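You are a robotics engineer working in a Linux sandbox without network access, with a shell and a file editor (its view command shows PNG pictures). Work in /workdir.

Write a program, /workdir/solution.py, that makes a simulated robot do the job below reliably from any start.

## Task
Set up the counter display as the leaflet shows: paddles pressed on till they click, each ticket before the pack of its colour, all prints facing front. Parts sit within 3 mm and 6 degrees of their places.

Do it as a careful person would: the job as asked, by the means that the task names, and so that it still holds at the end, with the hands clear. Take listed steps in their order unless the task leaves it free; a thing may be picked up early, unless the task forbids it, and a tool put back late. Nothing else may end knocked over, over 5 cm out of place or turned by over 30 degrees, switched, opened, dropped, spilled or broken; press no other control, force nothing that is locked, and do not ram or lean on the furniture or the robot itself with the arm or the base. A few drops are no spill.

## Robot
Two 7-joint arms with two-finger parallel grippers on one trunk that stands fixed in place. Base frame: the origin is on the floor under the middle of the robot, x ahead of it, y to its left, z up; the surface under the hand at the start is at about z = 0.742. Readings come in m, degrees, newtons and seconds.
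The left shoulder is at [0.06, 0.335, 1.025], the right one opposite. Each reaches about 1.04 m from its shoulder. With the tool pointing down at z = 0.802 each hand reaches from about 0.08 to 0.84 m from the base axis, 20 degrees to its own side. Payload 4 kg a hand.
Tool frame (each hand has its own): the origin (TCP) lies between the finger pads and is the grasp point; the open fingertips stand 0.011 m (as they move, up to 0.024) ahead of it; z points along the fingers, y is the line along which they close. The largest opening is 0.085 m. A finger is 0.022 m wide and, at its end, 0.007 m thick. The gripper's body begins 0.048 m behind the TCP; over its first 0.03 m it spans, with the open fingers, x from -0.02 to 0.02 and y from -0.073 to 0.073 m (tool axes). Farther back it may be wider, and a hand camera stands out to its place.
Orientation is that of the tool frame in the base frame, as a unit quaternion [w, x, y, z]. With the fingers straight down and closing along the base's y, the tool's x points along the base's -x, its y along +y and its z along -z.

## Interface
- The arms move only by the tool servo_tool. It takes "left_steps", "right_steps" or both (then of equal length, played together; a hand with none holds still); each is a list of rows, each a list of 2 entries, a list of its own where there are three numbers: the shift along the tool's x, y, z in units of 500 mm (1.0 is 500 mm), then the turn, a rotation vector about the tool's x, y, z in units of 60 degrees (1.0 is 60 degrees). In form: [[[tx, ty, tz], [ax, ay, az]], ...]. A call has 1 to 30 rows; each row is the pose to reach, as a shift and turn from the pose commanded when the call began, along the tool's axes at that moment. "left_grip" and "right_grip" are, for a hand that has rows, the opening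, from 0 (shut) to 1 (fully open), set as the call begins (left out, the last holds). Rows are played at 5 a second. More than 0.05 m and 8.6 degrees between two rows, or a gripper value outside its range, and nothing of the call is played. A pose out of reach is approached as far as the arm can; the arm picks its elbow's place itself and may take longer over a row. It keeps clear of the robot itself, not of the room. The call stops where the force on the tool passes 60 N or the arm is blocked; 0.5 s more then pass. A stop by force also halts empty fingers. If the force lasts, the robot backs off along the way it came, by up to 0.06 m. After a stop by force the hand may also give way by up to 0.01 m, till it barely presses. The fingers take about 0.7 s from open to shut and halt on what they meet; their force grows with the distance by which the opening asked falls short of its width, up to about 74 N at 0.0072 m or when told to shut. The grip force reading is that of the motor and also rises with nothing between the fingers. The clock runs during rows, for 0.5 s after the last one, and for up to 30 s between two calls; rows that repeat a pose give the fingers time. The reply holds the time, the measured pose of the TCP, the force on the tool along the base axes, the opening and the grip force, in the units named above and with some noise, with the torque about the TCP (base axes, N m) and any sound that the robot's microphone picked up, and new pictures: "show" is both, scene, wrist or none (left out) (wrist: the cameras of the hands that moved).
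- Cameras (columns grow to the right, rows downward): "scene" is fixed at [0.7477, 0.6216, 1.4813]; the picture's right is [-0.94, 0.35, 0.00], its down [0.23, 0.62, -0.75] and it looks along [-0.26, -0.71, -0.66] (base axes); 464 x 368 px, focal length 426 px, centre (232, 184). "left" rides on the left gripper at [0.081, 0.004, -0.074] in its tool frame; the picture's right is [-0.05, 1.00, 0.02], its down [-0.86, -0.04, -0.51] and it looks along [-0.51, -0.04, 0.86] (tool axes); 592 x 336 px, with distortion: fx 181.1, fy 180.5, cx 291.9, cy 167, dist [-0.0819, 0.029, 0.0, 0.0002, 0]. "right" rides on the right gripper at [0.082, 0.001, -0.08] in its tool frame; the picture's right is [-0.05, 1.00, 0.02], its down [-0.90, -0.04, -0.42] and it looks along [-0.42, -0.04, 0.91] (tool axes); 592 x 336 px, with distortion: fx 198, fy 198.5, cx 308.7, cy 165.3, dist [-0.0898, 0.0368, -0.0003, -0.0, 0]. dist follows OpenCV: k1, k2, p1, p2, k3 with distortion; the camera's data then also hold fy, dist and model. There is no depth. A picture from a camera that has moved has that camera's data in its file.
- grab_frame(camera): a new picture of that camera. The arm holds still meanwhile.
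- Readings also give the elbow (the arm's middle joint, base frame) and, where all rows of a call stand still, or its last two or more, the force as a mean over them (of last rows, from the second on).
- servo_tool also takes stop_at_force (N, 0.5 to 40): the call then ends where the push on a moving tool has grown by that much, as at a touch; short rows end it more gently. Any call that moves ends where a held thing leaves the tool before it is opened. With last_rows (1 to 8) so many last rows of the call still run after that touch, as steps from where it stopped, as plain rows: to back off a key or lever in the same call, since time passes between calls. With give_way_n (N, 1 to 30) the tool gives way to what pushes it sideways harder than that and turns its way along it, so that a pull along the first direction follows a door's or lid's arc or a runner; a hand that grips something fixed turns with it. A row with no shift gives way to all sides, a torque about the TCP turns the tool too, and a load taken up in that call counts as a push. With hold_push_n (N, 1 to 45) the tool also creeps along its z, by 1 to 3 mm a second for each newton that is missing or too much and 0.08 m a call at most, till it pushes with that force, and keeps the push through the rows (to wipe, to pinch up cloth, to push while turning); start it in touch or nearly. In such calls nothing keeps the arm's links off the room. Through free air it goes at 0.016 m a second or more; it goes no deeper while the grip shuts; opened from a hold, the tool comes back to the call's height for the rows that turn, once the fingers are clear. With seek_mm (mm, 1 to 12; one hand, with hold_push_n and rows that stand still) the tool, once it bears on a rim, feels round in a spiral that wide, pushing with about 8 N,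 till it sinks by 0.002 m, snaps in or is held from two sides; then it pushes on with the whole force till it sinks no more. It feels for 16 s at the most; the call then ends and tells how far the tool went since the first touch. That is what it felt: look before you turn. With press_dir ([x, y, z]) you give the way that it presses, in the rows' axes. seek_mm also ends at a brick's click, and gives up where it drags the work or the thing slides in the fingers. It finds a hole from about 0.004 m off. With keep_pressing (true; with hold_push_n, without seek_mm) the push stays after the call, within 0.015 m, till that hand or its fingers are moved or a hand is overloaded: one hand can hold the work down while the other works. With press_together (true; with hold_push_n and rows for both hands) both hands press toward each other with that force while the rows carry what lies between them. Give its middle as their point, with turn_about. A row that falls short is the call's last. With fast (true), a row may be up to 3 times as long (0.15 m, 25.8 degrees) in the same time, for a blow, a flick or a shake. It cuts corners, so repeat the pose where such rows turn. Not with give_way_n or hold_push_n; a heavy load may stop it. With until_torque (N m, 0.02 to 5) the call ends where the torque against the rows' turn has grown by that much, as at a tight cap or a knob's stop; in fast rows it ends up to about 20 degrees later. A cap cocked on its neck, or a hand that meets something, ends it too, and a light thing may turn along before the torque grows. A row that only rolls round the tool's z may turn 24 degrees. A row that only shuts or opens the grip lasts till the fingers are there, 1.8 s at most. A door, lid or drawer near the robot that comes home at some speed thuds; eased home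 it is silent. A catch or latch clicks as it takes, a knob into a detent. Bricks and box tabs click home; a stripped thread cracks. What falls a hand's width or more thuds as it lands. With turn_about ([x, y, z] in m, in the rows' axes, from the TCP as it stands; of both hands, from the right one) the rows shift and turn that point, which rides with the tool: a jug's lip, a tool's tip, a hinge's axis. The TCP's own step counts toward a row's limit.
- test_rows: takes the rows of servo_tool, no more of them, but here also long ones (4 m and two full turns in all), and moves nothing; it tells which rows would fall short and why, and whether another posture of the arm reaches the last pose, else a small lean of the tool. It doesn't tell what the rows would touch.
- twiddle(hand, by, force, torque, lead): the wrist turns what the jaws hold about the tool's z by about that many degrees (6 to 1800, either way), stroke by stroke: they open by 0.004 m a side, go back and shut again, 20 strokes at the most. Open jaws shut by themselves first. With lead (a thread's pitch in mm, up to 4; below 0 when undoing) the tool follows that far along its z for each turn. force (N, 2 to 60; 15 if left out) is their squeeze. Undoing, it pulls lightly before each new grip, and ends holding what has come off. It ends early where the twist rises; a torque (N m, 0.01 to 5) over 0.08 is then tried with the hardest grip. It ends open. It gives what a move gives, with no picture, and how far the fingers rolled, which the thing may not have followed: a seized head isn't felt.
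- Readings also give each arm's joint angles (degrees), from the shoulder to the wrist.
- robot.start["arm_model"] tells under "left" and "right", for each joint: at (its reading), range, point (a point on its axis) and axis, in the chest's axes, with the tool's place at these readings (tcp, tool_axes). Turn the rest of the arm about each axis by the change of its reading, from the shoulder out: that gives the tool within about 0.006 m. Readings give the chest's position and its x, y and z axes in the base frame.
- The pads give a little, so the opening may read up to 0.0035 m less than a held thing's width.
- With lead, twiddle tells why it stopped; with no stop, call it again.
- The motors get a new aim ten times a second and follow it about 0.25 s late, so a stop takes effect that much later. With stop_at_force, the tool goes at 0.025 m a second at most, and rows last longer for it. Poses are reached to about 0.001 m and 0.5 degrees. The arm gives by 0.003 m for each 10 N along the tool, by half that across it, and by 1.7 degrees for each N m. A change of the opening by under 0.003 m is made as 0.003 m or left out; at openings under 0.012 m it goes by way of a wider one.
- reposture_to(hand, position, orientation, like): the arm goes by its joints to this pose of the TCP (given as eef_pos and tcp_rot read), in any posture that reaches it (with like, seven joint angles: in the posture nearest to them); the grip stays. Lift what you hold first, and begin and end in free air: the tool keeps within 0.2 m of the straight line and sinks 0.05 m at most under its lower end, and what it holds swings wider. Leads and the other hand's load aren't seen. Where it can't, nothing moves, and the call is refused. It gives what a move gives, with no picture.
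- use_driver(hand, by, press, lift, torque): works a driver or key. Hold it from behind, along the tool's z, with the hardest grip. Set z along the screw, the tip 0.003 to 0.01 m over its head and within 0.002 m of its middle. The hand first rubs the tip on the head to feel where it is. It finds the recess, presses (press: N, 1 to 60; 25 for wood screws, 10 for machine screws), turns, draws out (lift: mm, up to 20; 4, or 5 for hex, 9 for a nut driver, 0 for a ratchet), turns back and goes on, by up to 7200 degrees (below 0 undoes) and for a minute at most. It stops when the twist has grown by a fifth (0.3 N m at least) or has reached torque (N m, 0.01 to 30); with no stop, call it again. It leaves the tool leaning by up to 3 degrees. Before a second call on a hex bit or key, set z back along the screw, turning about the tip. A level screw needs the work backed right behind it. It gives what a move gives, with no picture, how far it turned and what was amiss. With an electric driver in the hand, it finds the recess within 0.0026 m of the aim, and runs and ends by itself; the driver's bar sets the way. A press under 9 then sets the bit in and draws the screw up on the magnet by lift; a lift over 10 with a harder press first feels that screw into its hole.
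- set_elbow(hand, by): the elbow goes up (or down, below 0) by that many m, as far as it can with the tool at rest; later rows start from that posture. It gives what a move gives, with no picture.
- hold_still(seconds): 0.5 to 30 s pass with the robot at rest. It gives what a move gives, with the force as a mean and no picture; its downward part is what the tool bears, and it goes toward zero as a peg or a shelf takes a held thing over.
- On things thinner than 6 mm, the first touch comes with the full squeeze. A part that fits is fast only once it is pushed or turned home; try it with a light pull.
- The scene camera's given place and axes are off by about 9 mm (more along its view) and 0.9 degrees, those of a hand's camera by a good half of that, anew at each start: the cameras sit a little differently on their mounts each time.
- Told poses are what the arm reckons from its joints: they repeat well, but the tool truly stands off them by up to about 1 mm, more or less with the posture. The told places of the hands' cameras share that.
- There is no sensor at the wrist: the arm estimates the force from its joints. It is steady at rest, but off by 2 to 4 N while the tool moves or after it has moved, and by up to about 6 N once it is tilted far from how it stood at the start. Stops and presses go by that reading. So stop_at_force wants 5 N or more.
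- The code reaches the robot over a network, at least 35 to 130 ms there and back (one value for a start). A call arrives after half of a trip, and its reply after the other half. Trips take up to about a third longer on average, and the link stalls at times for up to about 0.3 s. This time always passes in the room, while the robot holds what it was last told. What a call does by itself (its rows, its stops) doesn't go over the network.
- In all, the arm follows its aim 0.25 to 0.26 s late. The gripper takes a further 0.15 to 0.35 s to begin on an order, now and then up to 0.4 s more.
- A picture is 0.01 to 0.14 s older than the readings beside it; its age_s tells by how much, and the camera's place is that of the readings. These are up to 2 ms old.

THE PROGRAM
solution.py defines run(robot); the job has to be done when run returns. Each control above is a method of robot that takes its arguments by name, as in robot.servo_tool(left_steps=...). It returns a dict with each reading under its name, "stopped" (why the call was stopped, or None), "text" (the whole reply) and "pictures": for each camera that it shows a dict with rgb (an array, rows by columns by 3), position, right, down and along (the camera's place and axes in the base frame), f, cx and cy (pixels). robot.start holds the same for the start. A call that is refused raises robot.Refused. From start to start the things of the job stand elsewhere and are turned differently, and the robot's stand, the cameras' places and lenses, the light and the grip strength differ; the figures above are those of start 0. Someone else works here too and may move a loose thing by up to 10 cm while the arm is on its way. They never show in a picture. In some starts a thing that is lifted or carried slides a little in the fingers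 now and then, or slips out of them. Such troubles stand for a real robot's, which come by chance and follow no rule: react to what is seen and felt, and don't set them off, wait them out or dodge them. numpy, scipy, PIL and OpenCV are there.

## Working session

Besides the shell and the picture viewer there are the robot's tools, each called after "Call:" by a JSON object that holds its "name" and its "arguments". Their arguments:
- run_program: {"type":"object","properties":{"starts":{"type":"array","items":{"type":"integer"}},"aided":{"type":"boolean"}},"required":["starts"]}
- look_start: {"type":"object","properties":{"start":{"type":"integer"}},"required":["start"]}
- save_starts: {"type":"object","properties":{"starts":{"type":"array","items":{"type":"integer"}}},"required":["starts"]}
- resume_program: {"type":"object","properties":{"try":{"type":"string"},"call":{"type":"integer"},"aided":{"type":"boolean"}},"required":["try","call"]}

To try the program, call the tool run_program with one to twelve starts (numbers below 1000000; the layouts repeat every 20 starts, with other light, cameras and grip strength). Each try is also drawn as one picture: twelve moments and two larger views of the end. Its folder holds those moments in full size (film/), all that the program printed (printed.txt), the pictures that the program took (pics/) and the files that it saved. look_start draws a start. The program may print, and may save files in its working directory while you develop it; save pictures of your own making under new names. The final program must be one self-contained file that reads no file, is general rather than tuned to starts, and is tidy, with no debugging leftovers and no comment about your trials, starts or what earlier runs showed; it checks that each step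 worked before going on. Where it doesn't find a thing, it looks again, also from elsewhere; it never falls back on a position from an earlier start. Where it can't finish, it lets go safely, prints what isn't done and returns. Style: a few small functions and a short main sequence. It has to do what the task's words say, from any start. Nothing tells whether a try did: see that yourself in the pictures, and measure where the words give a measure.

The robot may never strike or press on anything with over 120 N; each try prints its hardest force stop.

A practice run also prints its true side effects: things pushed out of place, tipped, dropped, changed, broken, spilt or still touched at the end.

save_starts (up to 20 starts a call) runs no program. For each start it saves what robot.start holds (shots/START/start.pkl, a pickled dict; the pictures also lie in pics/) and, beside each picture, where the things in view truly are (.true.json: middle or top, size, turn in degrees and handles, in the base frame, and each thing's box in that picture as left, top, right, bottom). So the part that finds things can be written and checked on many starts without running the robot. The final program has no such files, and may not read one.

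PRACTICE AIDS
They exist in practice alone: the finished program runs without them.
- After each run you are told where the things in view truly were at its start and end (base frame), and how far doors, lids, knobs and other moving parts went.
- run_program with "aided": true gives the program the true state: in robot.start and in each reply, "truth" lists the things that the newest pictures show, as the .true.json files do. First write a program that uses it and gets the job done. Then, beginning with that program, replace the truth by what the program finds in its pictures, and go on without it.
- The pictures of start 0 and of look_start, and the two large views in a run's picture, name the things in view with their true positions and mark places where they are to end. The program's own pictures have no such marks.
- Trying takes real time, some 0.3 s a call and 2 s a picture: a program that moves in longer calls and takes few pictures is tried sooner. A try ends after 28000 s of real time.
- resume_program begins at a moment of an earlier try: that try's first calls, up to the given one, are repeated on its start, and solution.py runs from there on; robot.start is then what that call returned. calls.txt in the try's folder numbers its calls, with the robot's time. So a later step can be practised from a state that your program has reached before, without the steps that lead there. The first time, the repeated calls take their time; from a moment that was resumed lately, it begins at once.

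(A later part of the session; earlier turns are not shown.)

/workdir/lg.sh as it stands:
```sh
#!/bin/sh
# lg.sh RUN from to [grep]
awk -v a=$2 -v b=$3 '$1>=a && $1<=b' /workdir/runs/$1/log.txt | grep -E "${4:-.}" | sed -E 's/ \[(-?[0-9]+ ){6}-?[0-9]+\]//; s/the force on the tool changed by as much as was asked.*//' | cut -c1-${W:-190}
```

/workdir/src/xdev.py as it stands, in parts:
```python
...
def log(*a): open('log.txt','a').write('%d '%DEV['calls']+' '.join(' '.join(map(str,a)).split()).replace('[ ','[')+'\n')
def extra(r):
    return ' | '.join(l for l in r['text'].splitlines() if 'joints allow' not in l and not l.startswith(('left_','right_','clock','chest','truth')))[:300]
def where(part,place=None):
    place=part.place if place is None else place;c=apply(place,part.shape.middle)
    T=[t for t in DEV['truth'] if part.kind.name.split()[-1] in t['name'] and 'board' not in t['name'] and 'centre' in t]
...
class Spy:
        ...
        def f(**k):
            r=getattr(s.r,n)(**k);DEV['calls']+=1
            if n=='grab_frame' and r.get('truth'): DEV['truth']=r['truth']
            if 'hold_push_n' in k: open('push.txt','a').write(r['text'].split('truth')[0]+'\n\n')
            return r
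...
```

Call:
{"name": "run_program", "arguments": {"starts": [100,101,102,103,104,105,106,107,108,109,110,111]}}

```text
start 100: the program ran to its end; ended at 1147 s after 632 calls; force stops 0; side effects: none; picture: runs/016_start100/film.png
truly, at the start (base frame, m): divider middle [0.589, 0.237, 0.776], turned 65.0 degrees; divider middle [0.59, 0.207, 0.776], turned 68.0 degrees; divider middle [0.575, 0.17, 0.776], turned 68.0 degrees; divider middle [0.56, 0.132, 0.776], turned 68.0 degrees; cell pack middle [0.514, -0.48, 0.789], turned 143.0 degrees; orange ticket middle [0.364, -0.496, 0.771], turned 75.0 degrees; tea light pack middle [0.504, -0.375, 0.787], turned 48.0 degrees; green ticket middle [0.456, -0.351, 0.771], turned 85.0 degrees; night bulb pack middle [0.45, -0.546, 0.79], turned -176.0 degrees; blue ticket middle [0.407, -0.398, 0.771], turned 64.0 degrees; front fence middle [0.7, 0.098, 0.767], turned 68.0 degrees; header sign middle [0.591, -0.496, 0.827], turned -113.0 degrees; paddle middle [0.503, 0.09, 0.773], turned -92.0 degrees; paddle middle [0.547, 0.082, 0.773], turned -12.0 degrees; paddle middle [0.617, 0.046, 0.773], turned -53.0 degrees; divider board middle [0.612, 0.133, 0.751], turned -112.0 degrees
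truly, at the end (base frame, m): divider middle [0.599, -0.051, 0.78], turned -110.0 degrees; divider middle [0.579, -0.108, 0.78], turned -110.0 degrees; divider middle [0.548, -0.194, 0.78], turned -110.0 degrees; divider middle [0.527, -0.251, 0.78], turned -110.0 degrees; cell pack middle [0.551, -0.066, 0.793], turned -109.0 degrees; orange ticket middle [0.503, -0.048, 0.774], turned -110.0 degrees; tea light pack middle [0.535, -0.14, 0.791], turned -109.0 degrees; green ticket middle [0.477, -0.12, 0.774], turned -110.0 degrees; night bulb pack middle [0.513, -0.214, 0.794], turned -110.0 degrees; blue ticket middle [0.451, -0.191, 0.774], turned -110.0 degrees; front fence middle [0.5, -0.129, 0.771], turned -110.0 degrees; header sign middle [0.638, -0.177, 0.831], turned -110.0 degrees; paddle middle [0.568, -0.153, 0.777], turned -110.0 degrees; paddle middle [0.576, -0.074, 0.777], turned -110.0 degrees; goods board middle [0.501, -0.458, 0.759], turned -113.0 degrees
Setback: the paddle is not where it was
The display is set up.

start 101: the program ran to its end; ended at 1157 s after 638 calls; force stops 0; side effects: none; picture: runs/016_start101/film.png
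truly, at the start (base frame, m): divider middle [0.507, 0.212, 0.776], turned 106.0 degrees; divider middle [0.518, 0.192, 0.776], turned 107.0 degrees; divider middle [0.523, 0.144, 0.776], turned 107.0 degrees; divider middle [0.541, 0.118, 0.776], turned 108.0 degrees; cell pack middle [0.546, -0.488, 0.788], turned 109.0 degrees; orange ticket middle [0.437, -0.411, 0.77], turned 106.0 degrees; tea light pack middle [0.546, -0.398, 0.786], turned -85.0 degrees; green ticket middle [0.492, -0.564, 0.77], turned 105.0 degrees; night bulb pack middle [0.579, -0.568, 0.789], turned 34.0 degrees; blue ticket middle [0.447, -0.481, 0.77], turned 109.0 degrees; front fence middle [0.668, 0.178, 0.766], turned 108.0 degrees; header sign middle [0.656, -0.455, 0.825], turned -79.0 degrees; paddle middle [0.52, 0.053, 0.773], turned -46.0 degrees; paddle middle [0.544, 0.024, 0.764], turned -35.0 degrees; paddle middle [0.624, 0.07, 0.773], turned -75.0 degrees; divider board middle [0.58, 0.15, 0.751], turned -72.0 degrees
truly, at the end (base frame, m): divider middle [0.566, -0.062, 0.779], turned -77.0 degrees; divider middle [0.579, -0.119, 0.779], turned -76.0 degrees; divider middle [0.615, -0.263, 0.779], turned -76.0 degrees; divider middle [0.6, -0.206, 0.779], turned -76.0 degrees; cell pack middle [0.534, -0.099, 0.791], turned -77.0 degrees; orange ticket middle [0.486, -0.112, 0.774], turned -76.0 degrees; tea light pack middle [0.561, -0.17, 0.79], turned -77.0 degrees; green ticket middle [0.503, -0.184, 0.774], turned -76.0 degrees; night bulb pack middle [0.581, -0.241, 0.793], turned -77.0 degrees; blue ticket middle [0.521, -0.255, 0.774], turned -76.0 degrees; front fence middle [0.526, -0.178, 0.77], turned -77.0 degrees; header sign middle [0.665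, -0.145, 0.828], turned -76.0 degrees; goods board middle [0.563, -0.473, 0.759], turned -79.0 degrees
The display is set up.

start 102: the program ran to its end; ended at 1127 s after 650 calls; force stops 0; side effects: none; picture: runs/016_start102/film.png
truly, at the start (base frame, m): divider middle [0.605, 0.341, 0.769], turned 75.0 degrees; divider middle [0.616, 0.31, 0.769], turned 76.0 degrees; divider middle [0.606, 0.271, 0.769], turned 76.0 degrees; divider middle [0.596, 0.232, 0.769], turned 76.0 degrees; cell pack middle [0.55, -0.388, 0.781], turned -113.0 degrees; orange ticket middle [0.529, -0.275, 0.763], turned -123.0 degrees; tea light pack middle [0.61, -0.286, 0.779], turned -53.0 degrees; green ticket middle [0.478, -0.402, 0.763], turned -124.0 degrees; night bulb pack middle [0.515, -0.454, 0.783], turned -90.0 degrees; blue ticket middle [0.467, -0.355, 0.763], turned 78.0 degrees; front fence middle [0.741, 0.216, 0.759], turned 76.0 degrees; header sign middle [0.679, -0.435, 0.82], turned -127.0 degrees; paddle middle [0.55, 0.16, 0.756], turned -109.0 degrees; paddle middle [0.598, 0.172, 0.756], turned -56.0 degrees; paddle middle [0.659, 0.173, 0.766], turned 73.0 degrees; divider board middle [0.648, 0.24, 0.742], turned -104.0 degrees
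truly, at the end (base frame, m): divider middle [0.66, 0.041, 0.772], turned -109.0 degrees; divider middle [0.64, -0.018, 0.772], turned -109.0 degrees; divider middle [0.591, -0.164, 0.772], turned -108.0 degrees; divider middle [0.611, -0.105, 0.772], turned -109.0 degrees; cell pack middle [0.612, 0.024, 0.785], turned -108.0 degrees; orange ticket middle [0.562, 0.041, 0.767], turned -108.0 degrees; tea light pack middle [0.596, -0.051, 0.783], turned -109.0 degrees; green ticket middle [0.537, -0.032, 0.767], turned -109.0 degrees; night bulb pack middle [0.576, -0.127, 0.786], turned -108.0 degrees; blue ticket middle [0.513, -0.105, 0.767], turned -110.0 degrees; front fence middle [0.561, -0.04, 0.763], turned -109.0 degrees; header sign middle [0.701, -0.087, 0.824], turned -109.0 degrees; goods board middle [0.58, -0.382, 0.751], turned -114.0 degrees
Setback: the divider is not in the hand
The display is set up.

start 103: the program ran to its end; ended at 1167 s after 628 calls; force stops 0; side effects: none; picture: runs/016_start103/film.png
truly, at the start (base frame, m): divider middle [0.64, 0.354, 0.77], turned 75.0 degrees; divider middle [0.628, 0.302, 0.77], turned 80.0 degrees; divider middle [0.616, 0.245, 0.77], turned 75.0 degrees; divider middle [0.613, 0.213, 0.77], turned 79.0 degrees; cell pack middle [0.563, -0.386, 0.782], turned -55.0 degrees; orange ticket middle [0.49, -0.295, 0.765], turned 86.0 degrees; tea light pack middle [0.564, -0.297, 0.781], turned -130.0 degrees; green ticket middle [0.477, -0.44, 0.765], turned 72.0 degrees; night bulb pack middle [0.56, -0.481, 0.784], turned 2.0 degrees; blue ticket middle [0.477, -0.351, 0.765], turned 63.0 degrees; front fence middle [0.756, 0.219, 0.761], turned 80.0 degrees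; header sign middle [0.676, -0.411, 0.82], turned -103.0 degrees; paddle middle [0.552, 0.179, 0.758], turned -80.0 degrees; paddle middle [0.621, 0.138, 0.767], turned -26.0 degrees; paddle middle [0.678, 0.172, 0.767], turned -63.0 degrees; display base middle [0.655, -0.066, 0.755], turned -117.0 degrees
truly, at the end (base frame, m): divider middle [0.639, -0.109, 0.774], turned -117.0 degrees; divider middle [0.612, -0.163, 0.774], turned -117.0 degrees; divider middle [0.68, -0.029, 0.774], turned -117.0 degrees; divider middle [0.707, 0.025, 0.774], turned -117.0 degrees; cell pack middle [0.659, 0.017, 0.786], turned -117.0 degrees; orange ticket middle [0.613, 0.04, 0.768], turned -117.0 degrees; tea light pack middle [0.633, -0.054, 0.784], turned -117.0 degrees; green ticket middle [0.579, -0.027, 0.768], turned -117.0 degrees; night bulb pack middle [0.602, -0.123, 0.788], turned -117.0 degrees; blue ticket middle [0.544, -0.094, 0.768], turned -117.0 degrees; front fence middle [0.6, -0.038, 0.765], turned -117.0 degrees; header sign middle [0.729, -0.104, 0.824], turned -117.0 degrees; goods board middle [0.582, -0.388, 0.753], turned -104.0 degrees
The display is set up.

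start 104: the program ran to its end; ended at 1088 s after 629 calls; force stops 0; side effects: none; picture: runs/016_start104/film.png
truly, at the start (base frame, m): divider middle [0.492, 0.452, 0.768], turned 96.0 degrees; divider middle [0.488, 0.386, 0.768], turned 95.0 degrees; divider middle [0.517, 0.344, 0.768], turned 95.0 degrees; divider middle [0.502, 0.318, 0.768], turned 95.0 degrees; cell pack middle [0.672, -0.265, 0.781], turned -106.0 degrees; orange ticket middle [0.546, -0.217, 0.762], turned 95.0 degrees; tea light pack middle [0.633, -0.197, 0.779], turned -168.0 degrees; green ticket middle [0.551, -0.288, 0.762], turned 85.0 degrees; night bulb pack middle [0.672, -0.337, 0.783], turned 19.0 degrees; blue ticket middle [0.586, -0.348, 0.762], turned 87.0 degrees; front fence middle [0.66, 0.339, 0.759], turned 93.0 degrees; header sign middle [0.77, -0.252, 0.82], turned -84.0 degrees; paddle middle [0.458, 0.234, 0.765], turned -106.0 degrees; paddle middle [0.539, 0.242, 0.765], turned -154.0 degrees; paddle middle [0.598, 0.23, 0.756], turned -85.0 degrees; divider board middle [0.549, 0.343, 0.742], turned -85.0 degrees
truly, at the end (base frame, m): divider middle [0.643, -0.064, 0.772], turned -77.0 degrees; divider middle [0.629, -0.003, 0.772], turned -77.0 degrees; divider middle [0.608, 0.088, 0.772], turned -77.0 degrees; divider middle [0.593, 0.149, 0.772], turned -77.0 degrees; cell pack middle [0.56, 0.11, 0.785], turned -76.0 degrees; orange ticket middle [0.509, 0.098, 0.766], turned -77.0 degrees; tea light pack middle [0.589, 0.036, 0.783], turned -77.0 degrees; green ticket middle [0.526, 0.022, 0.766], turned -77.0 degrees; night bulb pack middle [0.61, -0.04, 0.786], turned -77.0 degrees; blue ticket middle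 [0.545, -0.055, 0.766], turned -77.0 degrees; front fence middle [0.551, 0.027, 0.762], turned -77.0 degrees; header sign middle [0.697, 0.061, 0.824], turned -77.0 degrees; paddle middle [0.587, 0.116, 0.769], turned -77.0 degrees; paddle middle [0.624, 0.044, 0.769], turned -77.0 degrees; paddle middle [0.649, -0.031, 0.771], turned -77.0 degrees; divider board middle [0.549, 0.342, 0.742], turned -85.0 degrees
The display is set up.

start 105: the program ran to its end; ended at 1360 s after 761 calls; force stops 0; side effects: none; picture: runs/016_start105/film.png
truly, at the start (base frame, m): divider middle [0.5, 0.331, 0.766], turned 88.0 degrees; divider middle [0.499, 0.291, 0.766], turned 88.0 degrees; divider middle [0.499, 0.261, 0.766], turned 88.0 degrees; divider middle [0.504, 0.19, 0.766], turned 79.0 degrees; cell pack middle [0.436, -0.402, 0.778], turned 70.0 degrees; orange ticket middle [0.326, -0.471, 0.76], turned 94.0 degrees; tea light pack middle [0.463, -0.316, 0.776], turned -75.0 degrees; green ticket middle [0.359, -0.296, 0.76], turned 81.0 degrees; night bulb pack middle [0.411, -0.482, 0.779], turned 87.0 degrees; blue ticket middle [0.351, -0.356, 0.76], turned 83.0 degrees; front fence middle [0.639, 0.226, 0.756], turned 88.0 degrees; header sign middle [0.553, -0.41, 0.816], turned -101.0 degrees; paddle middle [0.456, 0.162, 0.763], turned -82.0 degrees; paddle middle [0.524, 0.134, 0.763], turned -92.0 degrees; paddle middle [0.581, 0.144, 0.763], turned 41.0 degrees; divider board middle [0.544, 0.229, 0.74], turned -92.0 degrees
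truly, at the end (base frame, m): divider middle [0.48, -0.097, 0.769], turned -152.0 degrees; divider middle [0.614, -0.025, 0.769], turned -151.0 degrees; divider middle [0.56, -0.054, 0.769], turned -152.0 degrees; divider middle [0.427, -0.126, 0.769], turned -152.0 degrees; cell pack middle [0.568, -0.003, 0.782], turned -151.0 degrees; orange ticket middle [0.544, 0.042, 0.764], turned -152.0 degrees; tea light pack middle [0.506, -0.049, 0.78], turned -151.0 degrees; green ticket middle [0.477, 0.006, 0.764], turned -152.0 degrees; night bulb pack middle [0.441, -0.088, 0.783], turned -152.0 degrees; blue ticket middle [0.41, -0.03, 0.764], turned -152.0 degrees; front fence middle [0.488, -0.016, 0.76], turned -152.0 degrees; header sign middle [0.557, -0.144, 0.82], turned -151.0 degrees; paddle middle [0.459, -0.122, 0.767], turned -152.0 degrees; goods board middle [0.457, -0.392, 0.748], turned -101.0 degrees
Setback: the green pack is not in the hand
Setback: the green pack is not in the hand
Setback: a move of the left arm was refused: it found no way there; nothing moved
The display is set up.

start 106: the program ran to its end; ended at 1147 s after 632 calls; force stops 0; side effects: none; picture: runs/016_start106/film.png
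truly, at the start (base frame, m): divider middle [0.493, 0.464, 0.767], turned 83.0 degrees; divider middle [0.489, 0.425, 0.767], turned -97.0 degrees; divider middle [0.484, 0.386, 0.767], turned -97.0 degrees; divider middle [0.479, 0.346, 0.767], turned 83.0 degrees; cell pack middle [0.622, -0.231, 0.779], turned -112.0 degrees; orange ticket middle [0.52, -0.175, 0.761], turned 96.0 degrees; tea light pack middle [0.602, -0.17, 0.777], turned 40.0 degrees; green ticket middle [0.534, -0.263, 0.761], turned 78.0 degrees; night bulb pack middle [0.629, -0.338, 0.78], turned 29.0 degrees; blue ticket middle [0.548, -0.343, 0.761], turned 96.0 degrees; front fence middle [0.622, 0.349, 0.757], turned 83.0 degrees; header sign middle [0.743, -0.228, 0.817], turned -84.0 degrees; paddle middle [0.422, 0.27, 0.764], turned 146.0 degrees; paddle middle [0.468, 0.267, 0.754], turned -110.0 degrees; paddle middle [0.544, 0.292, 0.764], turned -99.0 degrees; divider board middle [0.528, 0.36, 0.741], turned -97.0 degrees
truly, at the end (base frame, m): divider middle [0.591, 0.011, 0.77], turned -79.0 degrees; divider middle [0.602, -0.048, 0.77], turned -79.0 degrees; divider middle [0.574, 0.1, 0.77], turned -79.0 degrees; divider middle [0.563, 0.159, 0.77], turned -79.0 degrees; cell pack middle [0.531, 0.122, 0.783], turned -79.0 degrees; orange ticket middle [0.479, 0.112, 0.765], turned -79.0 degrees; tea light pack middle [0.554, 0.05, 0.781], turned -80.0 degrees; green ticket middle [0.493, 0.039, 0.765], turned -79.0 degrees; night bulb pack middle [0.57, -0.022, 0.784], turned -79.0 degrees; blue ticket middle [0.507, -0.035, 0.765], turned -79.0 degrees; front fence middle [0.516, 0.044, 0.761], turned -79.0 degrees; header sign middle [0.658, 0.07, 0.82],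 turned -79.0 degrees; paddle middle [0.555, 0.127, 0.768], turned -80.0 degrees; paddle middle [0.608, -0.016, 0.768], turned -79.0 degrees; paddle middle [0.587, 0.056, 0.768], turned -79.0 degrees; divider board middle [0.528, 0.36, 0.741], turned -97.0 degrees
The display is set up.

start 107: the program ran to its end; ended at 1321 s after 740 calls; force stops 0; side effects: none; picture: runs/016_start107/film.png
truly, at the start (base frame, m): divider middle [0.59, 0.391, 0.778], turned 99.0 degrees; divider middle [0.607, 0.337, 0.778], turned 102.0 degrees; divider middle [0.624, 0.285, 0.778], turned 100.0 degrees; divider middle [0.637, 0.239, 0.778], turned 111.0 degrees; cell pack middle [0.719, -0.347, 0.79], turned 145.0 degrees; orange ticket middle [0.631, -0.282, 0.773], turned 95.0 degrees; tea light pack middle [0.704, -0.274, 0.788], turned -36.0 degrees; green ticket middle [0.653, -0.342, 0.773], turned 105.0 degrees; night bulb pack middle [0.746, -0.441, 0.792], turned -148.0 degrees; blue ticket middle [0.669, -0.446, 0.773], turned 110.0 degrees; front fence middle [0.755, 0.308, 0.769], turned 102.0 degrees; header sign middle [0.829, -0.321, 0.827], turned -77.0 degrees; paddle middle [0.597, 0.183, 0.766], turned 85.0 degrees; paddle middle [0.647, 0.156, 0.766], turned -89.0 degrees; paddle middle [0.687, 0.222, 0.775], turned -165.0 degrees; divider board middle [0.664, 0.289, 0.753], turned -78.0 degrees
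truly, at the end (base frame, m): divider middle [0.698, -0.05, 0.782], turned -67.0 degrees; divider middle [0.64, 0.086, 0.782], turned -67.0 degrees; divider middle [0.721, -0.105, 0.782], turned -67.0 degrees; divider middle [0.663, 0.031, 0.782], turned -67.0 degrees; cell pack middle [0.616, 0.043, 0.794], turned -67.0 degrees; orange ticket middle [0.569, 0.024, 0.776], turned -67.0 degrees; tea light pack middle [0.653, -0.02, 0.792], turned -68.0 degrees; green ticket middle [0.598, -0.044, 0.776], turned -67.0 degrees; night bulb pack middle [0.686, -0.087, 0.795], turned -67.0 degrees; blue ticket middle [0.627, -0.112, 0.776], turned -67.0 degrees; front fence middle [0.62, -0.034, 0.773], turned 113.0 degrees; header sign middle [0.749, 0.019, 0.831], turned -67.0 degrees; paddle middle [0.721, -0.073, 0.779], turned -67.0 degrees; paddle middle [0.685, -0.007, 0.779], turned -67.0 degrees; paddle middle [0.639, 0.054, 0.779], turned -68.0 degrees
Setback: a move of the left arm was refused: it found no way there; nothing moved
Setback: the orange ticket is not in the hand
The display is set up.

start 108: the program ran to its end; ended at 1142 s after 657 calls; force stops 0; side effects: none; picture: runs/016_start108/film.png
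truly, at the start (base frame, m): divider middle [0.5, 0.199, 0.785], turned 88.0 degrees; divider middle [0.499, 0.157, 0.785], turned 88.0 degrees; divider middle [0.505, 0.101, 0.785], turned 92.0 degrees; divider middle [0.496, 0.074, 0.785], turned 88.0 degrees; cell pack middle [0.498, -0.532, 0.798], turned 146.0 degrees; orange ticket middle [0.39, -0.447, 0.779], turned -84.0 degrees; tea light pack middle [0.477, -0.454, 0.796], turned -7.0 degrees; green ticket middle [0.399, -0.607, 0.779], turned 98.0 degrees; night bulb pack middle [0.527, -0.603, 0.8], turned -148.0 degrees; blue ticket middle [0.398, -0.505, 0.779], turned 96.0 degrees; front fence middle [0.647, 0.09, 0.775], turned 88.0 degrees; header sign middle [0.617, -0.51, 0.838], turned -84.0 degrees; paddle middle [0.445, 0.031, 0.782], turned 90.0 degrees; paddle middle [0.502, 0.024, 0.782], turned 85.0 degrees; paddle middle [0.579, 0.014, 0.782], turned 87.0 degrees; divider board middle [0.547, 0.093, 0.758], turned -92.0 degrees
truly, at the end (base frame, m): divider middle [0.539, -0.262, 0.789], turned -83.0 degrees; divider middle [0.546, -0.326, 0.789], turned -83.0 degrees; divider middle [0.528, -0.167, 0.789], turned -83.0 degrees; divider middle [0.52, -0.104, 0.789], turned -84.0 degrees; cell pack middle [0.483, -0.141, 0.802], turned -83.0 degrees; orange ticket middle [0.428, -0.146, 0.783], turned -83.0 degrees; tea light pack middle [0.502, -0.218, 0.8], turned -83.0 degrees; green ticket middle [0.438, -0.226, 0.783], turned -83.0 degrees; night bulb pack middle [0.515, -0.298, 0.804], turned -84.0 degrees; blue ticket middle [0.447, -0.305, 0.783], turned -83.0 degrees; front fence middle [0.463, -0.222, 0.779], turned -84.0 degrees; header sign middle [0.615, -0.206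, 0.842], turned -83.0 degrees; paddle middle [0.51, -0.137, 0.786], turned -84.0 degrees; paddle middle [0.538, -0.214, 0.786], turned -84.0 degrees; paddle middle [0.555, -0.292, 0.786], turned -83.0 degrees; goods board middle [0.513, -0.52, 0.767], turned -84.0 degrees
Setback: the paddle is not in the hand
The display is set up.

start 109: the program ran to its end; ended at 1359 s after 785 calls; force stops 0; side effects: none; picture: runs/016_start109/film.png
truly, at the start (base frame, m): divider middle [0.528, 0.346, 0.778], turned 63.0 degrees; divider middle [0.507, 0.289, 0.778], turned 62.0 degrees; divider middle [0.492, 0.276, 0.778], turned 63.0 degrees; divider middle [0.468, 0.264, 0.778], turned 56.0 degrees; cell pack middle [0.396, -0.358, 0.79], turned -180.0 degrees; orange ticket middle [0.336, -0.48, 0.772], turned 107.0 degrees; tea light pack middle [0.377, -0.273, 0.788], turned 18.0 degrees; green ticket middle [0.356, -0.391, 0.772], turned 106.0 degrees; night bulb pack middle [0.449, -0.442, 0.791], turned 65.0 degrees; front fence middle [0.607, 0.196, 0.769], turned 63.0 degrees; header sign middle [0.519, -0.349, 0.827], turned -77.0 degrees; paddle middle [0.396, 0.199, 0.775], turned 156.0 degrees; paddle middle [0.459, 0.203, 0.775], turned -135.0 degrees; paddle middle [0.516, 0.162, 0.775], turned 121.0 degrees; display base middle [0.489, -0.067, 0.763], turned -98.0 degrees; display leaflet middle [0.797, -0.176, 0.877], turned -114.0 degrees
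truly, at the end (base frame, m): divider middle [0.479, -0.17, 0.782], turned -98.0 degrees; divider middle [0.509, 0.035, 0.782], turned -98.0 degrees; divider middle [0.5, -0.024, 0.782], turned -98.0 degrees; divider middle [0.488, -0.111, 0.782], turned -98.0 degrees; cell pack middle [0.467, 0.012, 0.794], turned -98.0 degrees; orange ticket middle [0.416, 0.019, 0.776], turned -98.0 degrees; tea light pack middle [0.466, -0.063, 0.792], turned -99.0 degrees; green ticket middle [0.406, -0.054, 0.776], turned -98.0 degrees; night bulb pack middle [0.458, -0.137, 0.795], turned -98.0 degrees; blue ticket middle [0.395, -0.127, 0.776], turned -98.0 degrees; front fence middle [0.429, -0.058, 0.772], turned -98.0 degrees; header sign middle [0.569, -0.079, 0.831], turned -98.0 degrees; goods board middle [0.427, -0.371, 0.761], turned -77.0 degrees; divider board middle [0.525, 0.238, 0.753], turned -117.0 degrees
Setback: the orange ticket is not in the hand
Setback: a move of the right arm was refused: row 1 steps farther than a row can; nothing moved
Setback: a move of the right arm was refused: it found no way there; nothing moved
Setback: the orange ticket is not in the hand
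Setback: the blue ticket is not in the hand
The display is set up.

start 110: the program ran to its end; ended at 1273 s after 726 calls; force stops 0; side effects: none; picture: runs/016_start110/film.png
truly, at the start (base frame, m): divider middle [0.618, 0.252, 0.766], turned 103.0 degrees; divider middle [0.624, 0.232, 0.766], turned 99.0 degrees; divider middle [0.634, 0.192, 0.766], turned 109.0 degrees; divider middle [0.641, 0.124, 0.766], turned 100.0 degrees; cell pack middle [0.645, -0.435, 0.778], turned 29.0 degrees; orange ticket middle [0.539, -0.471, 0.76], turned 64.0 degrees; tea light pack middle [0.652, -0.379, 0.776], turned 36.0 degrees; green ticket middle [0.598, -0.363, 0.76], turned 78.0 degrees; night bulb pack middle [0.606, -0.528, 0.779], turned -31.0 degrees; blue ticket middle [0.549, -0.413, 0.76], turned -103.0 degrees; front fence middle [0.777, 0.188, 0.756], turned 103.0 degrees; header sign middle [0.751, -0.479, 0.815], turned -107.0 degrees; paddle middle [0.617, 0.045, 0.754], turned -114.0 degrees; paddle middle [0.673, 0.078, 0.763], turned -66.0 degrees; paddle middle [0.74, 0.075, 0.763], turned 141.0 degrees; goods board middle [0.659, -0.452, 0.749], turned -107.0 degrees
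truly, at the end (base frame, m): divider middle [0.662, -0.018, 0.769], turned -77.0 degrees; divider middle [0.675, -0.077, 0.769], turned -77.0 degrees; divider middle [0.694, -0.164, 0.769], turned -78.0 degrees; divider middle [0.707, -0.222, 0.769], turned -78.0 degrees; cell pack middle [0.63, -0.056, 0.782], turned -77.0 degrees; orange ticket middle [0.581, -0.067, 0.764], turned -78.0 degrees; tea light pack middle [0.656, -0.126, 0.78], turned -78.0 degrees; green ticket middle [0.597, -0.14, 0.764], turned -78.0 degrees; night bulb pack middle [0.675, -0.198, 0.783], turned -77.0 degrees; blue ticket middle [0.613, -0.213, 0.764], turned -78.0 degrees; front fence middle [0.62, -0.134, 0.76], turned 102.0 degrees; header sign middle [0.759, -0.104, 0.819], turned -78.0 degrees; paddle middle [0.712, -0.191, 0.767], turned -77.0 degrees; paddle middle [0.689, -0.119, 0.767], turned -78.0 degrees; paddle middle [0.655, -0.051, 0.767], turned -78.0 degrees
Setback: the paddle is not where it was
The display is set up.

start 111: the program ran to its end; ended at 1045 s after 615 calls; force stops 0; side effects: none; picture: runs/016_start111/film.png
truly, at the start (base frame, m): divider middle [0.53, 0.285, 0.772], turned 84.0 degrees; divider middle [0.527, 0.253, 0.772], turned 82.0 degrees; divider middle [0.523, 0.195, 0.772], turned 84.0 degrees; divider middle [0.519, 0.156, 0.772], turned 84.0 degrees; cell pack middle [0.57, -0.478, 0.784], turned -35.0 degrees; orange ticket middle [0.479, -0.379, 0.766], turned 99.0 degrees; tea light pack middle [0.557, -0.38, 0.782], turned -62.0 degrees; green ticket middle [0.465, -0.468, 0.766], turned 96.0 degrees; night bulb pack middle [0.544, -0.538, 0.785], turned 116.0 degrees; blue ticket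 middle [0.486, -0.524, 0.766], turned -97.0 degrees; front fence middle [0.659, 0.16, 0.763], turned 84.0 degrees; header sign middle [0.656, -0.448, 0.821], turned -84.0 degrees; paddle middle [0.481, 0.103, 0.769], turned -167.0 degrees; paddle middle [0.526, 0.091, 0.769], turned 84.0 degrees; paddle middle [0.567, 0.093, 0.76], turned -29.0 degrees; divider board middle [0.567, 0.17, 0.747], turned -96.0 degrees
truly, at the end (base frame, m): divider middle [0.658, -0.075, 0.776], turned -145.0 degrees; divider middle [0.609, -0.109, 0.776], turned -145.0 degrees; divider middle [0.536, -0.159, 0.776], turned -146.0 degrees; divider middle [0.488, -0.192, 0.776], turned -145.0 degrees; cell pack middle [0.611, -0.059, 0.788], turned -145.0 degrees; orange ticket middle [0.583, -0.018, 0.77], turned -145.0 degrees; tea light pack middle [0.556, -0.108, 0.786], turned -146.0 degrees; green ticket middle [0.522, -0.06, 0.77], turned -145.0 degrees; night bulb pack middle [0.499, -0.154, 0.789], turned -145.0 degrees; blue ticket middle [0.461, -0.102, 0.77], turned -145.0 degrees; front fence middle [0.535, -0.08, 0.766], turned -145.0 degrees; header sign middle [0.616, -0.196, 0.825], turned -145.0 degrees; paddle middle [0.519, -0.186, 0.773], turned -146.0 degrees; paddle middle [0.576, -0.138, 0.773], turned -146.0 degrees; paddle middle [0.626, -0.08, 0.773], turned -145.0 degrees; goods board middle [0.562, -0.458, 0.755], turned -84.0 degrees
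The display is set up.
```

View /workdir/runs/016_start109/film.png

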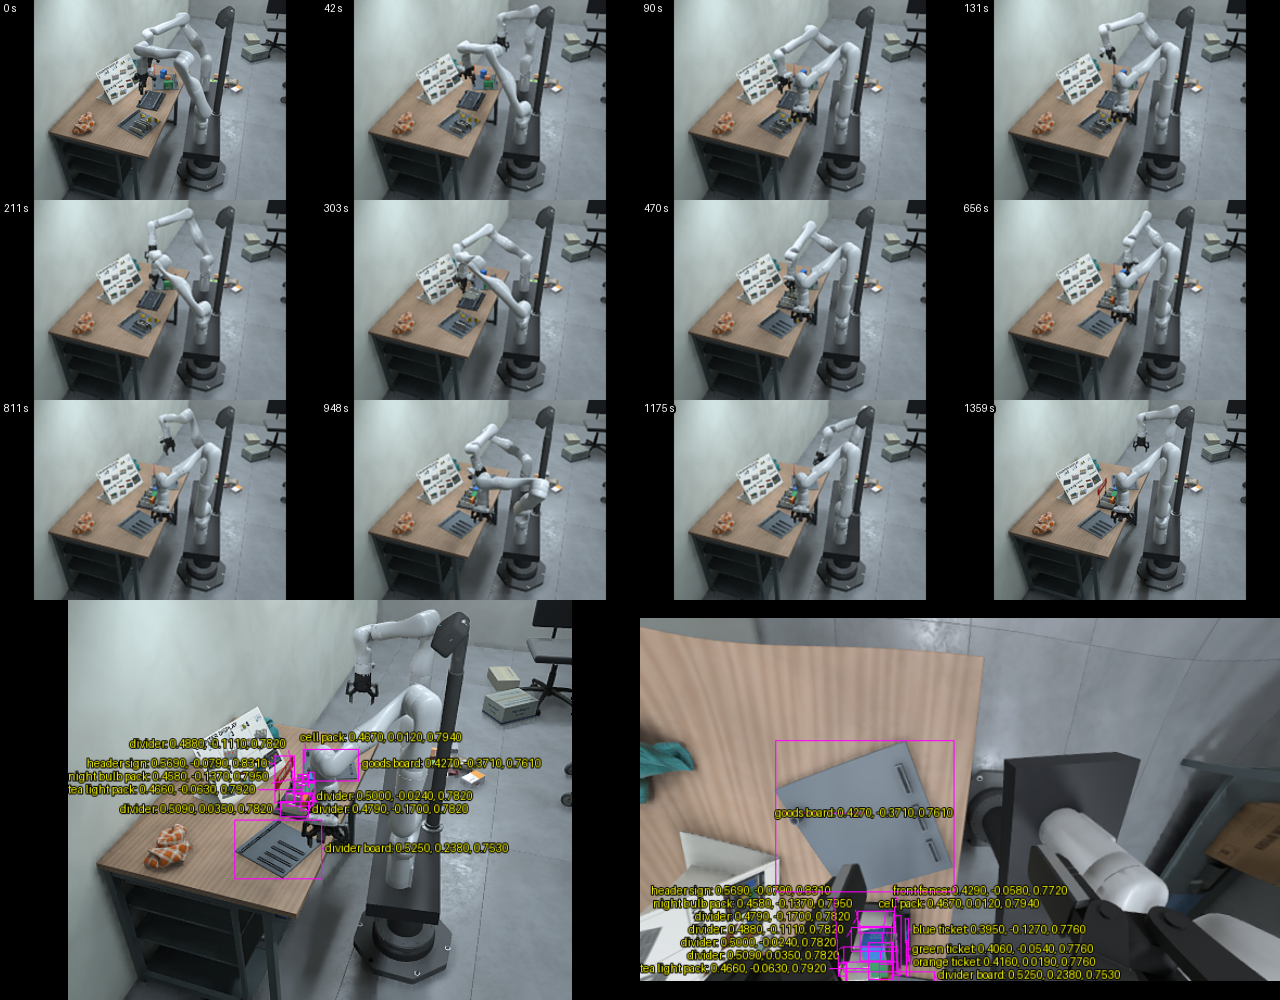

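```bash
cd /workdir && rm -rf src_v5 && cp -r src src_v5 && for s in 105 107 109; do echo "== $s"; W=150 ./lg.sh 016_start$s 0 2000 'TROUBLE|SLIP|REPOST'; done; grep -h -c REPOST runs/016*/log.txt | tr '\n' ' '
```

```text
== 105
65 REPOSTURE right [-60.6 10.4 -59. 114.9 11.5 44.8 175.9] [-74.8 29.4 -95.3 115.8 40.9 57.9 142.9]
419 TROUBLE the green pack is not in the hand
467 REPOSTURE left [17.1 20.2 25.1 97.9 -46. 79.1 174.1] [-40.3 29.6 -60. 97.1 -13.8 61.4 143. ]
483 REPOSTURE right [-54.7 81.3 -137.6 106.7 49.4 117.6 175.4] [-109.6 27.4 -104.7 111.7 27.1 77.3 -93.3]
488 REPOSTURE left [25.3 49.9 -30.4 31.5 8. 105.8 107.4] [30.4 49.1 -11.6 29.4 -5.2 108.1 111.9]
495 TROUBLE the green pack is not in the hand
547 REPOSTURE left [175.4 -64.8 91.4 68.3 47.6 88.6 -96.4] [30.4 49.1 -11.6 29.4 -5.3 108.1 -68.1]
547 TROUBLE a move of the left arm was refused: it found no way there; nothing moved
558 REPOSTURE left [172. -53.1 75.1 106.5 65.3 94.7 76.8] [-6.5 31.7 -81.9 104.2 48.5 72.8 91.3]
== 107
416 REPOSTURE left [-171.6 -59.5 -121.5 20.2 -50.8 107.9 -92.3] [2.4 56.2 -0. 21. 0.4 102. -104.1]
416 TROUBLE a move of the left arm was refused: it found no way there; nothing moved
420 REPOSTURE left [-174.9 -33.2 -170.5 69.5 -5.5 63.2 175.1] [-25.6 42.3 -57.6 70.3 42. 71.6 151.1]
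535 REPOSTURE right [-26.7 51.8 -38.6 40.2 20.8 82. 35.4] [-14.6 47.3 0. 41.9 -10.7 80.2 47.3]
579 SLIP orange ticket gap 0.0
579 TROUBLE the orange ticket is not in the hand
== 109
69 REPOSTURE right [-80.9 14.3 -77.5 114.7 16.8 48.1 175.8] [-82. 35.7 -104. 116.2 44.9 64.4 142.4]
328 REPOSTURE right [-0.7 51.1 -29.4 44.2 -5.1 103.6 -32.2] [1.4 49.7 -24.4 44.6 -8.8 104. -30.8]
458 SLIP orange ticket gap 0.0
458 TROUBLE the orange ticket is not in the hand
459 TROUBLE a move of the right arm was refused: row 1 steps farther than a row can; nothing moved
480 REPOSTURE right [43.6 22.2 131.4 125. -32. 76.5 -65. ] [42.1 22. 125.7 124.2 -33.7 75. -68.6]
528 REPOSTURE right [39.7 31.4 -83.9 114.2 58.8 95.7 22.5] [49.8 26.5 -70. 110.3 57. 91.7 42.1]
528 TROUBLE a move of the right arm was refused: it found no way there; nothing moved
563 REPOSTURE left [172.5 -44. 85.3 96.2 43.3 88.6 -22.2] [29.3 28. -37.9 80.1 16.5 78.1 30.4]
572 SLIP orange ticket gap 0.0
572 TROUBLE the orange ticket is not in the hand
670 SLIP blue ticket gap 0.0
670 TROUBLE the blue ticket is not in the hand
726 REPOSTURE right [-45.8 -58. -51.5 126.6 -36.7 62.1 -174.6] [16.7 23. -87.3 120.9 54.9 90.3 40. ]
0 1 0 0 0 6 1 3 4 6 1 1 
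```

```bash
cd /workdir && W=160 ./lg.sh 016_start105 403 420; W=160 ./lg.sh 016_start105 421 560 'PLAN|found|held|pregr|heard|TROU|prints'; W=200 ./lg.sh 016_start109 452 461
```

```text
403 l 12 t 711.6 [298.9 499.8 1019.1] e [-1.1 -0.2 -0.9] 0.3 F [0.4 -1.4 1.5] gap 85.0 0.2
404 l 2 t 712.5 [300.9 500.1 1020.8] e [0.9 0.1 0.8] 0.2 F [0.5 -0.6 0.6] gap 85.0 0.0
405 r 1 t 713.7 [566.9 -3.8 878.9] e [-0.2 0.1 -0.4] 0.2 F [3.3 0.9 1.5] gap 58.5 0.1
406 r 10 t 716.5 [461.3 -316.2 876.1] e [-0.8 0.1 -0. ] 0.2 F [2.6 -0.4 -0.3] gap 58.5 0.1
407 r 2 t 717.5 [462.6 -316. 875.7] e [0.5 0.3 -0.4] 0.3 F [3.1 1.1 1.3] gap 58.5 0.0
408 pregrasp 0.90 [0.5 0.3 -0.4] [-0.1 0. 0.6] at [462.9 -316.7 775.5] -75
409 r 2 t 718.6 [463. -316.7 861.2] e [0.3 0.1 0.5] 0.3 F [-0.1 0. 4.4] gap 58.5 0.1
410 r 10 t 721.2 [462.5 -316.5 820.9] e [-0.3 0.2 0.2] 0.2 F [2.1 0.2 1.9] gap 58.9 0.0
411 r 1 t 722.6 [462.5 -316.5 820.9] e [0. 0. 0.] 0.0 F [2. 0. 2.] gap 38.0 1.4
412 r 5 t 724.2 [462.5 -316.7 850.4] e [0. -0.2 -0.5] 0.0 F [2.2 -2.6 0.2] gap 37.6 1.1
413 r 5 t 725.9 [461.9 -317. 930. ] e [-0.6 -0.3 0.3] 0.2 F [3.5 -1.5 1.4] gap 37.6 1.1
414 r 10 t 729.2 [505.7 -49.1 929.9] e [0.3 -0.9 0.3] 0.2 F [3.7 -0.8 -0.2] gap 37.6 0.4
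415 r 3 t 730.5 [505.2 -48.3 906.4] e [-0.2 -0.1 0.4] 0.2 F [1. 0.5 0.6] gap 37.6 0.5
415 watch 3.60 [-42.6 -224.5 91. ]
416 l 12 t 734.1 [469.4 55.1 879.1] e [-1.1 -0.3 -1.9] 0.3 F [0.9 -3.3 2.2] gap 85.0 0.1
417 l 2 t 735.1 [471.1 55.2 880.7] e [0.6 -0.2 -0.3] 0.2 F [0.8 -4.4 1.5] gap 85.0 0.1
419 base 0.61 1.1
419 register r 0.69 [0.3 1. 0.3] [-0. -0. 0.]
419 register l 0.63 [-1.2 -0.1 -0.1] [-0.1 0.1 -0. ]
419 held 0.11 like 0.00 slid [-0.3 1.5] 0.5 at [505.6 -47.5 859.7] -152
419 TROUBLE the green pack is not in the hand
420 l 6 t 738.2 [471.1 56.2 974. ] e [0. 1. 0.9] 0.0 F [-0.2 -2.9 0.6] gap 85.0 0.1
440 prints [0.5 0.4 0.7 0.6 0.1 -0.6 0.5 0.3]
440 found green pack 0.83 sure False at [458.8 19. 770. ] -55
446 prints [-5.2 5.7 -0.1 -4.1 -4.3 -2.8 -7.5 20. ]
450 prints [41.7 -7.7 -4.5 11.9 -14.5 -0.2 -7.6 -10.8]
450 ==== PLAN green pack -9.7 | r ('z', (29.0, 0, 39.0), 165, 0) [30.2 9.8 37.1] [85.] | l ('y', (0, 0, 64), -15, 180) [-6.3 0. 84.5] [58.]
456 pregrasp 0.94 [-0.6 -1.4 -1. ] [-0.2 0.2 -0.1] at [460.2 17.9 769.8] -145
472 held 0.23 like 1.00 slid [0.4 -2.4] 0.8 at [456. 41.8 894.6] -148
475 held 0.22 like 1.00 slid [0.7 -0.6] -0.4 at [455.8 40.9 895.1] -149
495 held 0.13 like 0.01 slid [2.4 5.5] -0.2 at [501. -49.7 855.9] -152
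495 TROUBLE the green pack is not in the hand
516 prints [11.6 -46.8 -63.2 250.4 -49.3 -87.9 -39.9 -23.4]
516 found green pack 0.88 sure True at [388.3 12.5 763.1] -121
516 ==== PLAN green pack -11.3 | r ('z', (29.0, 0, 39.0), 165, 180) [28.9 5. 37.1] [85.] | l ('y', (0, 0, 64), -15, 0) [-6.3 0. 84.5] [58.]
521 pregrasp 0.95 [1.4 -1. 0.1] [-0.3 0. 0.6] at [387.6 11.1 762.6] -121
533 held 0.21 like 1.00 slid [0.2 17.7] -0.3 at [453.6 56.9 882.2] -162
536 held 0.33 like 1.00 slid [-0.3 0.4] -22.1 at [439.3 61.1 877.4] -143
547 TROUBLE a move of the left arm was refused: it found no way there; nothing moved
452 pregrasp 0.88 [0. 0.7 0. ] [0.1 -0. 0.1] at [336.5 -479.8 772.4] 107
453 r 2 t 778.2 [336.3 -480. 846.8] e [-0.2 -0.2 -0.4] 0.3 F [1.4 2.2 2.2] gap 23.2 0.0
454 r 9 t 780.6 [336.7 -480. 807.2] e [0.2 -0.2 0. ] 0.2 F [0.8 1.5 1.2] gap 23.2 0.1
455 r 1 t 781.7 [336.8 -480. 807.3] e [0.1 0. 0.1] 0.0 F [0.8 1.5 1.4] gap 2.8 24.8
456 r 5 t 783.3 [336.7 -479.4 838.4] e [-0.1 0.6 1.1] 0.0 F [0.2 0.8 0.3] gap 2.8 24.9
457 r 3 t 784.4 [336.5 -479.9 874.3] e [-0.2 -0.5 -0.1] 0.0 F [0.6 0.8 -0.1] gap 0.0 22.1
458 SLIP orange ticket gap 0.0
458 TROUBLE the orange ticket is not in the hand
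459 r 7 t 787.0 [336.3 -479.7 875. ] e [-0.1 0.1 -109.5] 0.0 F [0.5 0.9 -0.1] gap 0.0 23.0 stopped in row 1 (right hand): the held thing left the tool; the commanded pose is now the measured one
459 TROUBLE a move of the right arm was refused: row 1 steps farther than a row can; nothing moved
460 r 7 t 789.0 [336.3 -479.8 984.9] e [0. -0.1 0.4] 0.0 F [0.5 0.7 1.5] gap 0.0 22.9
461 r 2 t 789.9 [336.4 -479.9 984.6] e [0.1 -0.2 0.1] 0.0 F [0.5 0.8 1.5] gap 0.0 22.5
```

```bash
cd /workdir && cat > st.py <<'E'
"""stats of runs: python st.py 016"""
import sys,glob,re,numpy as np
np.set_printoptions(precision=1,suppress=True,linewidth=200)
S={}
def nums(l): return [float(x) for x in re.findall(r'-?\d+\.?\d*',l)]
for d in sorted(sum((glob.glob(f'runs/{r}_start*') for r in sys.argv[1:]),[])):
    k=None;n=d.split('start')[1]
    for l in open(d+'/log.txt'):
        w=l.split()
        if 'PLAN' in l: k=[x for x in('divider','paddle','fence','pack','ticket','sign') if x in l][0];first=True;S.setdefault((k,'cost'),[]).append((nums(l)[1],n,w[0]))
        if not k: continue
        v=nums(l);add=lambda key,x:S.setdefault((k,key),[]).append((x,n,w[0]))
        if w[1]=='held': add('held-',-v[1]);add('slid',max(map(abs,v[3:6])))
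        if w[1]=='pregrasp': add('pregrasp-',-v[1]);add('preoff',np.linalg.norm(v[2:5]))
        if w[1]=='VERIFY': add('verify-',-v[1]);add('voff',np.linalg.norm(v[3:6]));add('vang',np.linalg.norm(v[6:9]))
        if w[1]=='DOWN': add('down',max(v[4:7]))
for key in sorted(S,key=lambda k:k[::-1]):
    v=sorted(S[key],reverse=True);print('%-9s %-7s n%3d med %5.2f '%(key[1],key[0],len(v),abs(v[len(v)//2][0])),' '.join('%.2f(%s:%s)'%(abs(a),b,c) for a,b,c in v[:4]))
E
python st.py 016;  W=130 ./lg.sh 016_start105 476 494 | grep -E ' l '
```

```text
cost      divider n 49 med  0.80  8.20(107:81) 8.00(110:108) 5.00(109:147) 3.90(110:161)
cost      fence   n 13 med  1.50  2.70(110:435) 1.60(107:411) 1.60(101:355) 1.50(111:356)
cost      pack    n 39 med  1.20  3.00(110:467) 2.80(111:387) 2.20(109:378) 2.00(105:574)
cost      paddle  n 39 med  0.70  15.40(110:356) 15.40(110:328) 2.00(103:278) 1.60(110:293)
cost      sign    n 12 med  0.70  13.80(107:698) 9.90(104:583) 9.80(110:664) 3.80(106:592)
cost      ticket  n 41 med  4.40  12.20(109:494) 8.80(109:653) 6.70(105:692) 6.10(105:632)
down      divider n 48 med  1.20  3.50(110:223) 3.20(102:108) 3.10(104:108) 2.90(104:140)
down      fence   n 13 med  0.90  4.70(101:384) 3.00(108:421) 2.00(110:463) 1.70(100:389)
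down      pack    n 37 med  0.90  14.30(111:417) 1.80(111:456) 1.80(109:440) 1.60(111:484)
down      paddle  n 37 med  1.90  13.60(104:258) 4.10(103:305) 3.20(107:282) 2.80(108:285)
down      sign    n 12 med  1.20  2.30(110:716) 2.30(103:618) 2.10(107:728) 1.70(106:622)
down      ticket  n 36 med  1.70  4.10(111:543) 4.00(105:688) 3.40(104:544) 3.40(101:522)
held-     divider n151 med  0.92  0.59(108:169) 0.77(110:131) 0.80(104:165) 0.80(102:133)
held-     fence   n 39 med  0.92  0.62(101:384) 0.81(103:380) 0.84(107:460) 0.84(101:390)
held-     pack    n117 med  0.76  0.11(105:419) 0.13(105:495) 0.21(105:533) 0.22(105:475)
held-     paddle  n135 med  0.67  0.44(103:236) 0.44(102:258) 0.45(103:233) 0.46(110:277)
held-     sign    n 41 med  0.55  0.40(110:706) 0.41(102:632) 0.46(111:599) 0.46(110:690)
held-     ticket  n113 med  0.74  0.43(107:656) 0.46(109:649) 0.53(104:540) 0.54(111:543)
pregrasp- divider n 49 med  0.93  0.72(107:89) 0.76(110:118) 0.82(102:184) 0.83(109:125)
pregrasp- fence   n 12 med  0.91  0.77(104:359) 0.81(107:441) 0.81(102:392) 0.81(100:370)
pregrasp- pack    n 39 med  0.92  0.80(103:402) 0.81(105:610) 0.82(101:439) 0.84(106:465)
pregrasp- paddle  n 39 med  0.85  0.00(100:214) 0.14(110:338) 0.67(103:332) 0.72(103:286)
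pregrasp- sign    n 12 med  0.83  0.41(100:602) 0.71(111:588) 0.73(102:620) 0.80(105:733)
pregrasp- ticket  n 41 med  0.83  0.64(103:528) 0.64(102:549) 0.65(110:568) 0.72(107:674)
preoff    divider n 49 med  0.45  1.25(104:185) 1.22(105:90) 1.00(104:89) 0.94(104:153)
preoff    fence   n 12 med  0.40  0.81(104:359) 0.62(103:367) 0.50(100:370) 0.42(108:397)
preoff    pack    n 39 med  0.59  1.82(105:456) 1.72(105:521) 1.23(111:399) 1.00(106:465)
preoff    paddle  n 39 med  0.41  1.66(102:301) 1.53(105:307) 1.51(104:317) 1.17(108:264)
preoff    sign    n 12 med  0.46  1.24(104:595) 0.92(110:675) 0.73(111:588) 0.70(103:599)
preoff    ticket  n 41 med  0.36  0.99(106:498) 0.70(109:452) 0.61(103:494) 0.58(104:559)
slid      divider n151 med  0.90  15.70(107:189) 15.30(108:172) 9.60(108:169) 5.10(110:131)
slid      fence   n 39 med  0.60  2.90(101:384) 2.60(101:387) 1.90(108:413) 1.70(109:336)
slid      pack    n117 med  0.70  22.10(105:536) 17.70(105:533) 5.50(105:495) 2.40(105:472)
slid      paddle  n135 med  0.80  13.80(104:261) 13.50(104:258) 5.60(102:335) 5.00(109:232)
slid      sign    n 41 med  0.80  17.30(104:607) 17.10(104:610) 10.90(101:617) 9.90(101:620)
slid      ticket  n113 med  1.10  5.70(109:511) 4.40(101:522) 3.80(104:544) 3.30(103:583)
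vang      divider n 48 med  0.41  2.12(107:232) 1.32(107:200) 1.30(101:204) 1.20(107:168)
vang      fence   n 12 med  0.62  2.41(102:416) 2.40(107:464) 2.30(105:372) 1.08(109:344)
vang      pack    n 36 med  0.62  1.02(107:562) 0.99(103:425) 0.95(102:509) 0.88(108:457)
vang      paddle  n 36 med  0.54  2.17(103:356) 1.35(103:309) 1.18(107:286) 1.07(107:353)
vang      sign    n 12 med  0.32  0.99(107:732) 0.51(100:625) 0.47(102:643) 0.42(103:622)
vang      ticket  n 36 med  0.71  1.49(108:582) 1.37(108:548) 1.18(101:594) 1.09(103:587)
verify-   divider n 48 med  0.87  0.68(110:108) 0.78(111:142) 0.79(110:161) 0.80(107:200)
verify-   fence   n 12 med  0.89  0.79(107:464) 0.79(100:393) 0.81(110:467) 0.83(104:383)
verify-   pack    n 36 med  0.87  0.76(108:457) 0.77(103:425) 0.78(103:455) 0.79(105:402)
verify-   paddle  n 36 med  0.85  0.66(103:356) 0.67(103:309) 0.68(103:265) 0.76(110:281)
verify-   sign    n 12 med  0.80  0.62(107:732) 0.69(110:720) 0.76(102:643) 0.77(103:622)
verify-   ticket  n 36 med  0.80  0.69(103:587) 0.71(110:664) 0.71(103:517) 0.74(110:631)
voff      divider n 48 med  0.94  2.27(104:112) 2.08(100:140) 1.73(107:232) 1.72(100:172)
voff      fence   n 12 med  0.79  1.66(105:372) 1.46(107:464) 1.40(102:416) 0.97(108:425)
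voff      pack    n 36 med  0.92  2.04(111:488) 1.80(101:432) 1.64(103:425) 1.53(103:455)
voff      paddle  n 36 med  1.37  2.36(103:309) 2.12(111:280) 1.79(107:353) 1.76(108:332)
voff      sign    n 12 med  1.24  3.89(107:732) 2.33(103:622) 1.81(101:631) 1.51(110:720)
voff      ticket  n 36 med  0.95  2.50(105:660) 2.12(109:620) 2.00(102:539) 1.93(107:625)
476 l 2 t 848.4 [455.1 93. 965.9] e [0.1 0.6 -0.1] 0.2 F [1.1 -2.9 2.2] gap 58.5 0.0
477 l 10 t 851.0 [453.7 70.7 934.7] e [0.7 2.9 0.2] 0.4 F [0.8 2.4 4.4] gap 58.5 2.9
478 l 1 t 852.2 [453.2 71.6 935.7] e [-0.5 0.9 1. ] 0.6 F [0.2 5.9 7. ] gap 38.0 2.8
487 l 4 t 878.5 [510.6 -49. 933.2] e [-0.3 -3.7 1.5] 1.1 F [0.3 -1.5 1. ] gap 37.6 0.0
488 l 6 t 881.0 [510.3 -50.4 1066.1] e [-0.3 -1.4 -1.1] 0.1 F [1.6 -0.8 1.4] gap 37.6 0.1
490 l 6 t 884.4 [510.5 -45.3 931.7] e [-0.4 -0. -0. ] 0.1 F [0.3 0.7 1.2] gap 37.6 0.1
491 l 3 t 885.6 [510.5 -45. 907.8] e [-0.4 0.3 -0.4] 0.1 F [0.3 -1.1 -0.1] gap 37.6 0.4
```

```bash
cd /workdir && python rp.py 0.7 3 016_start105 471-475 532-536 494
```

```text
(no output)
```

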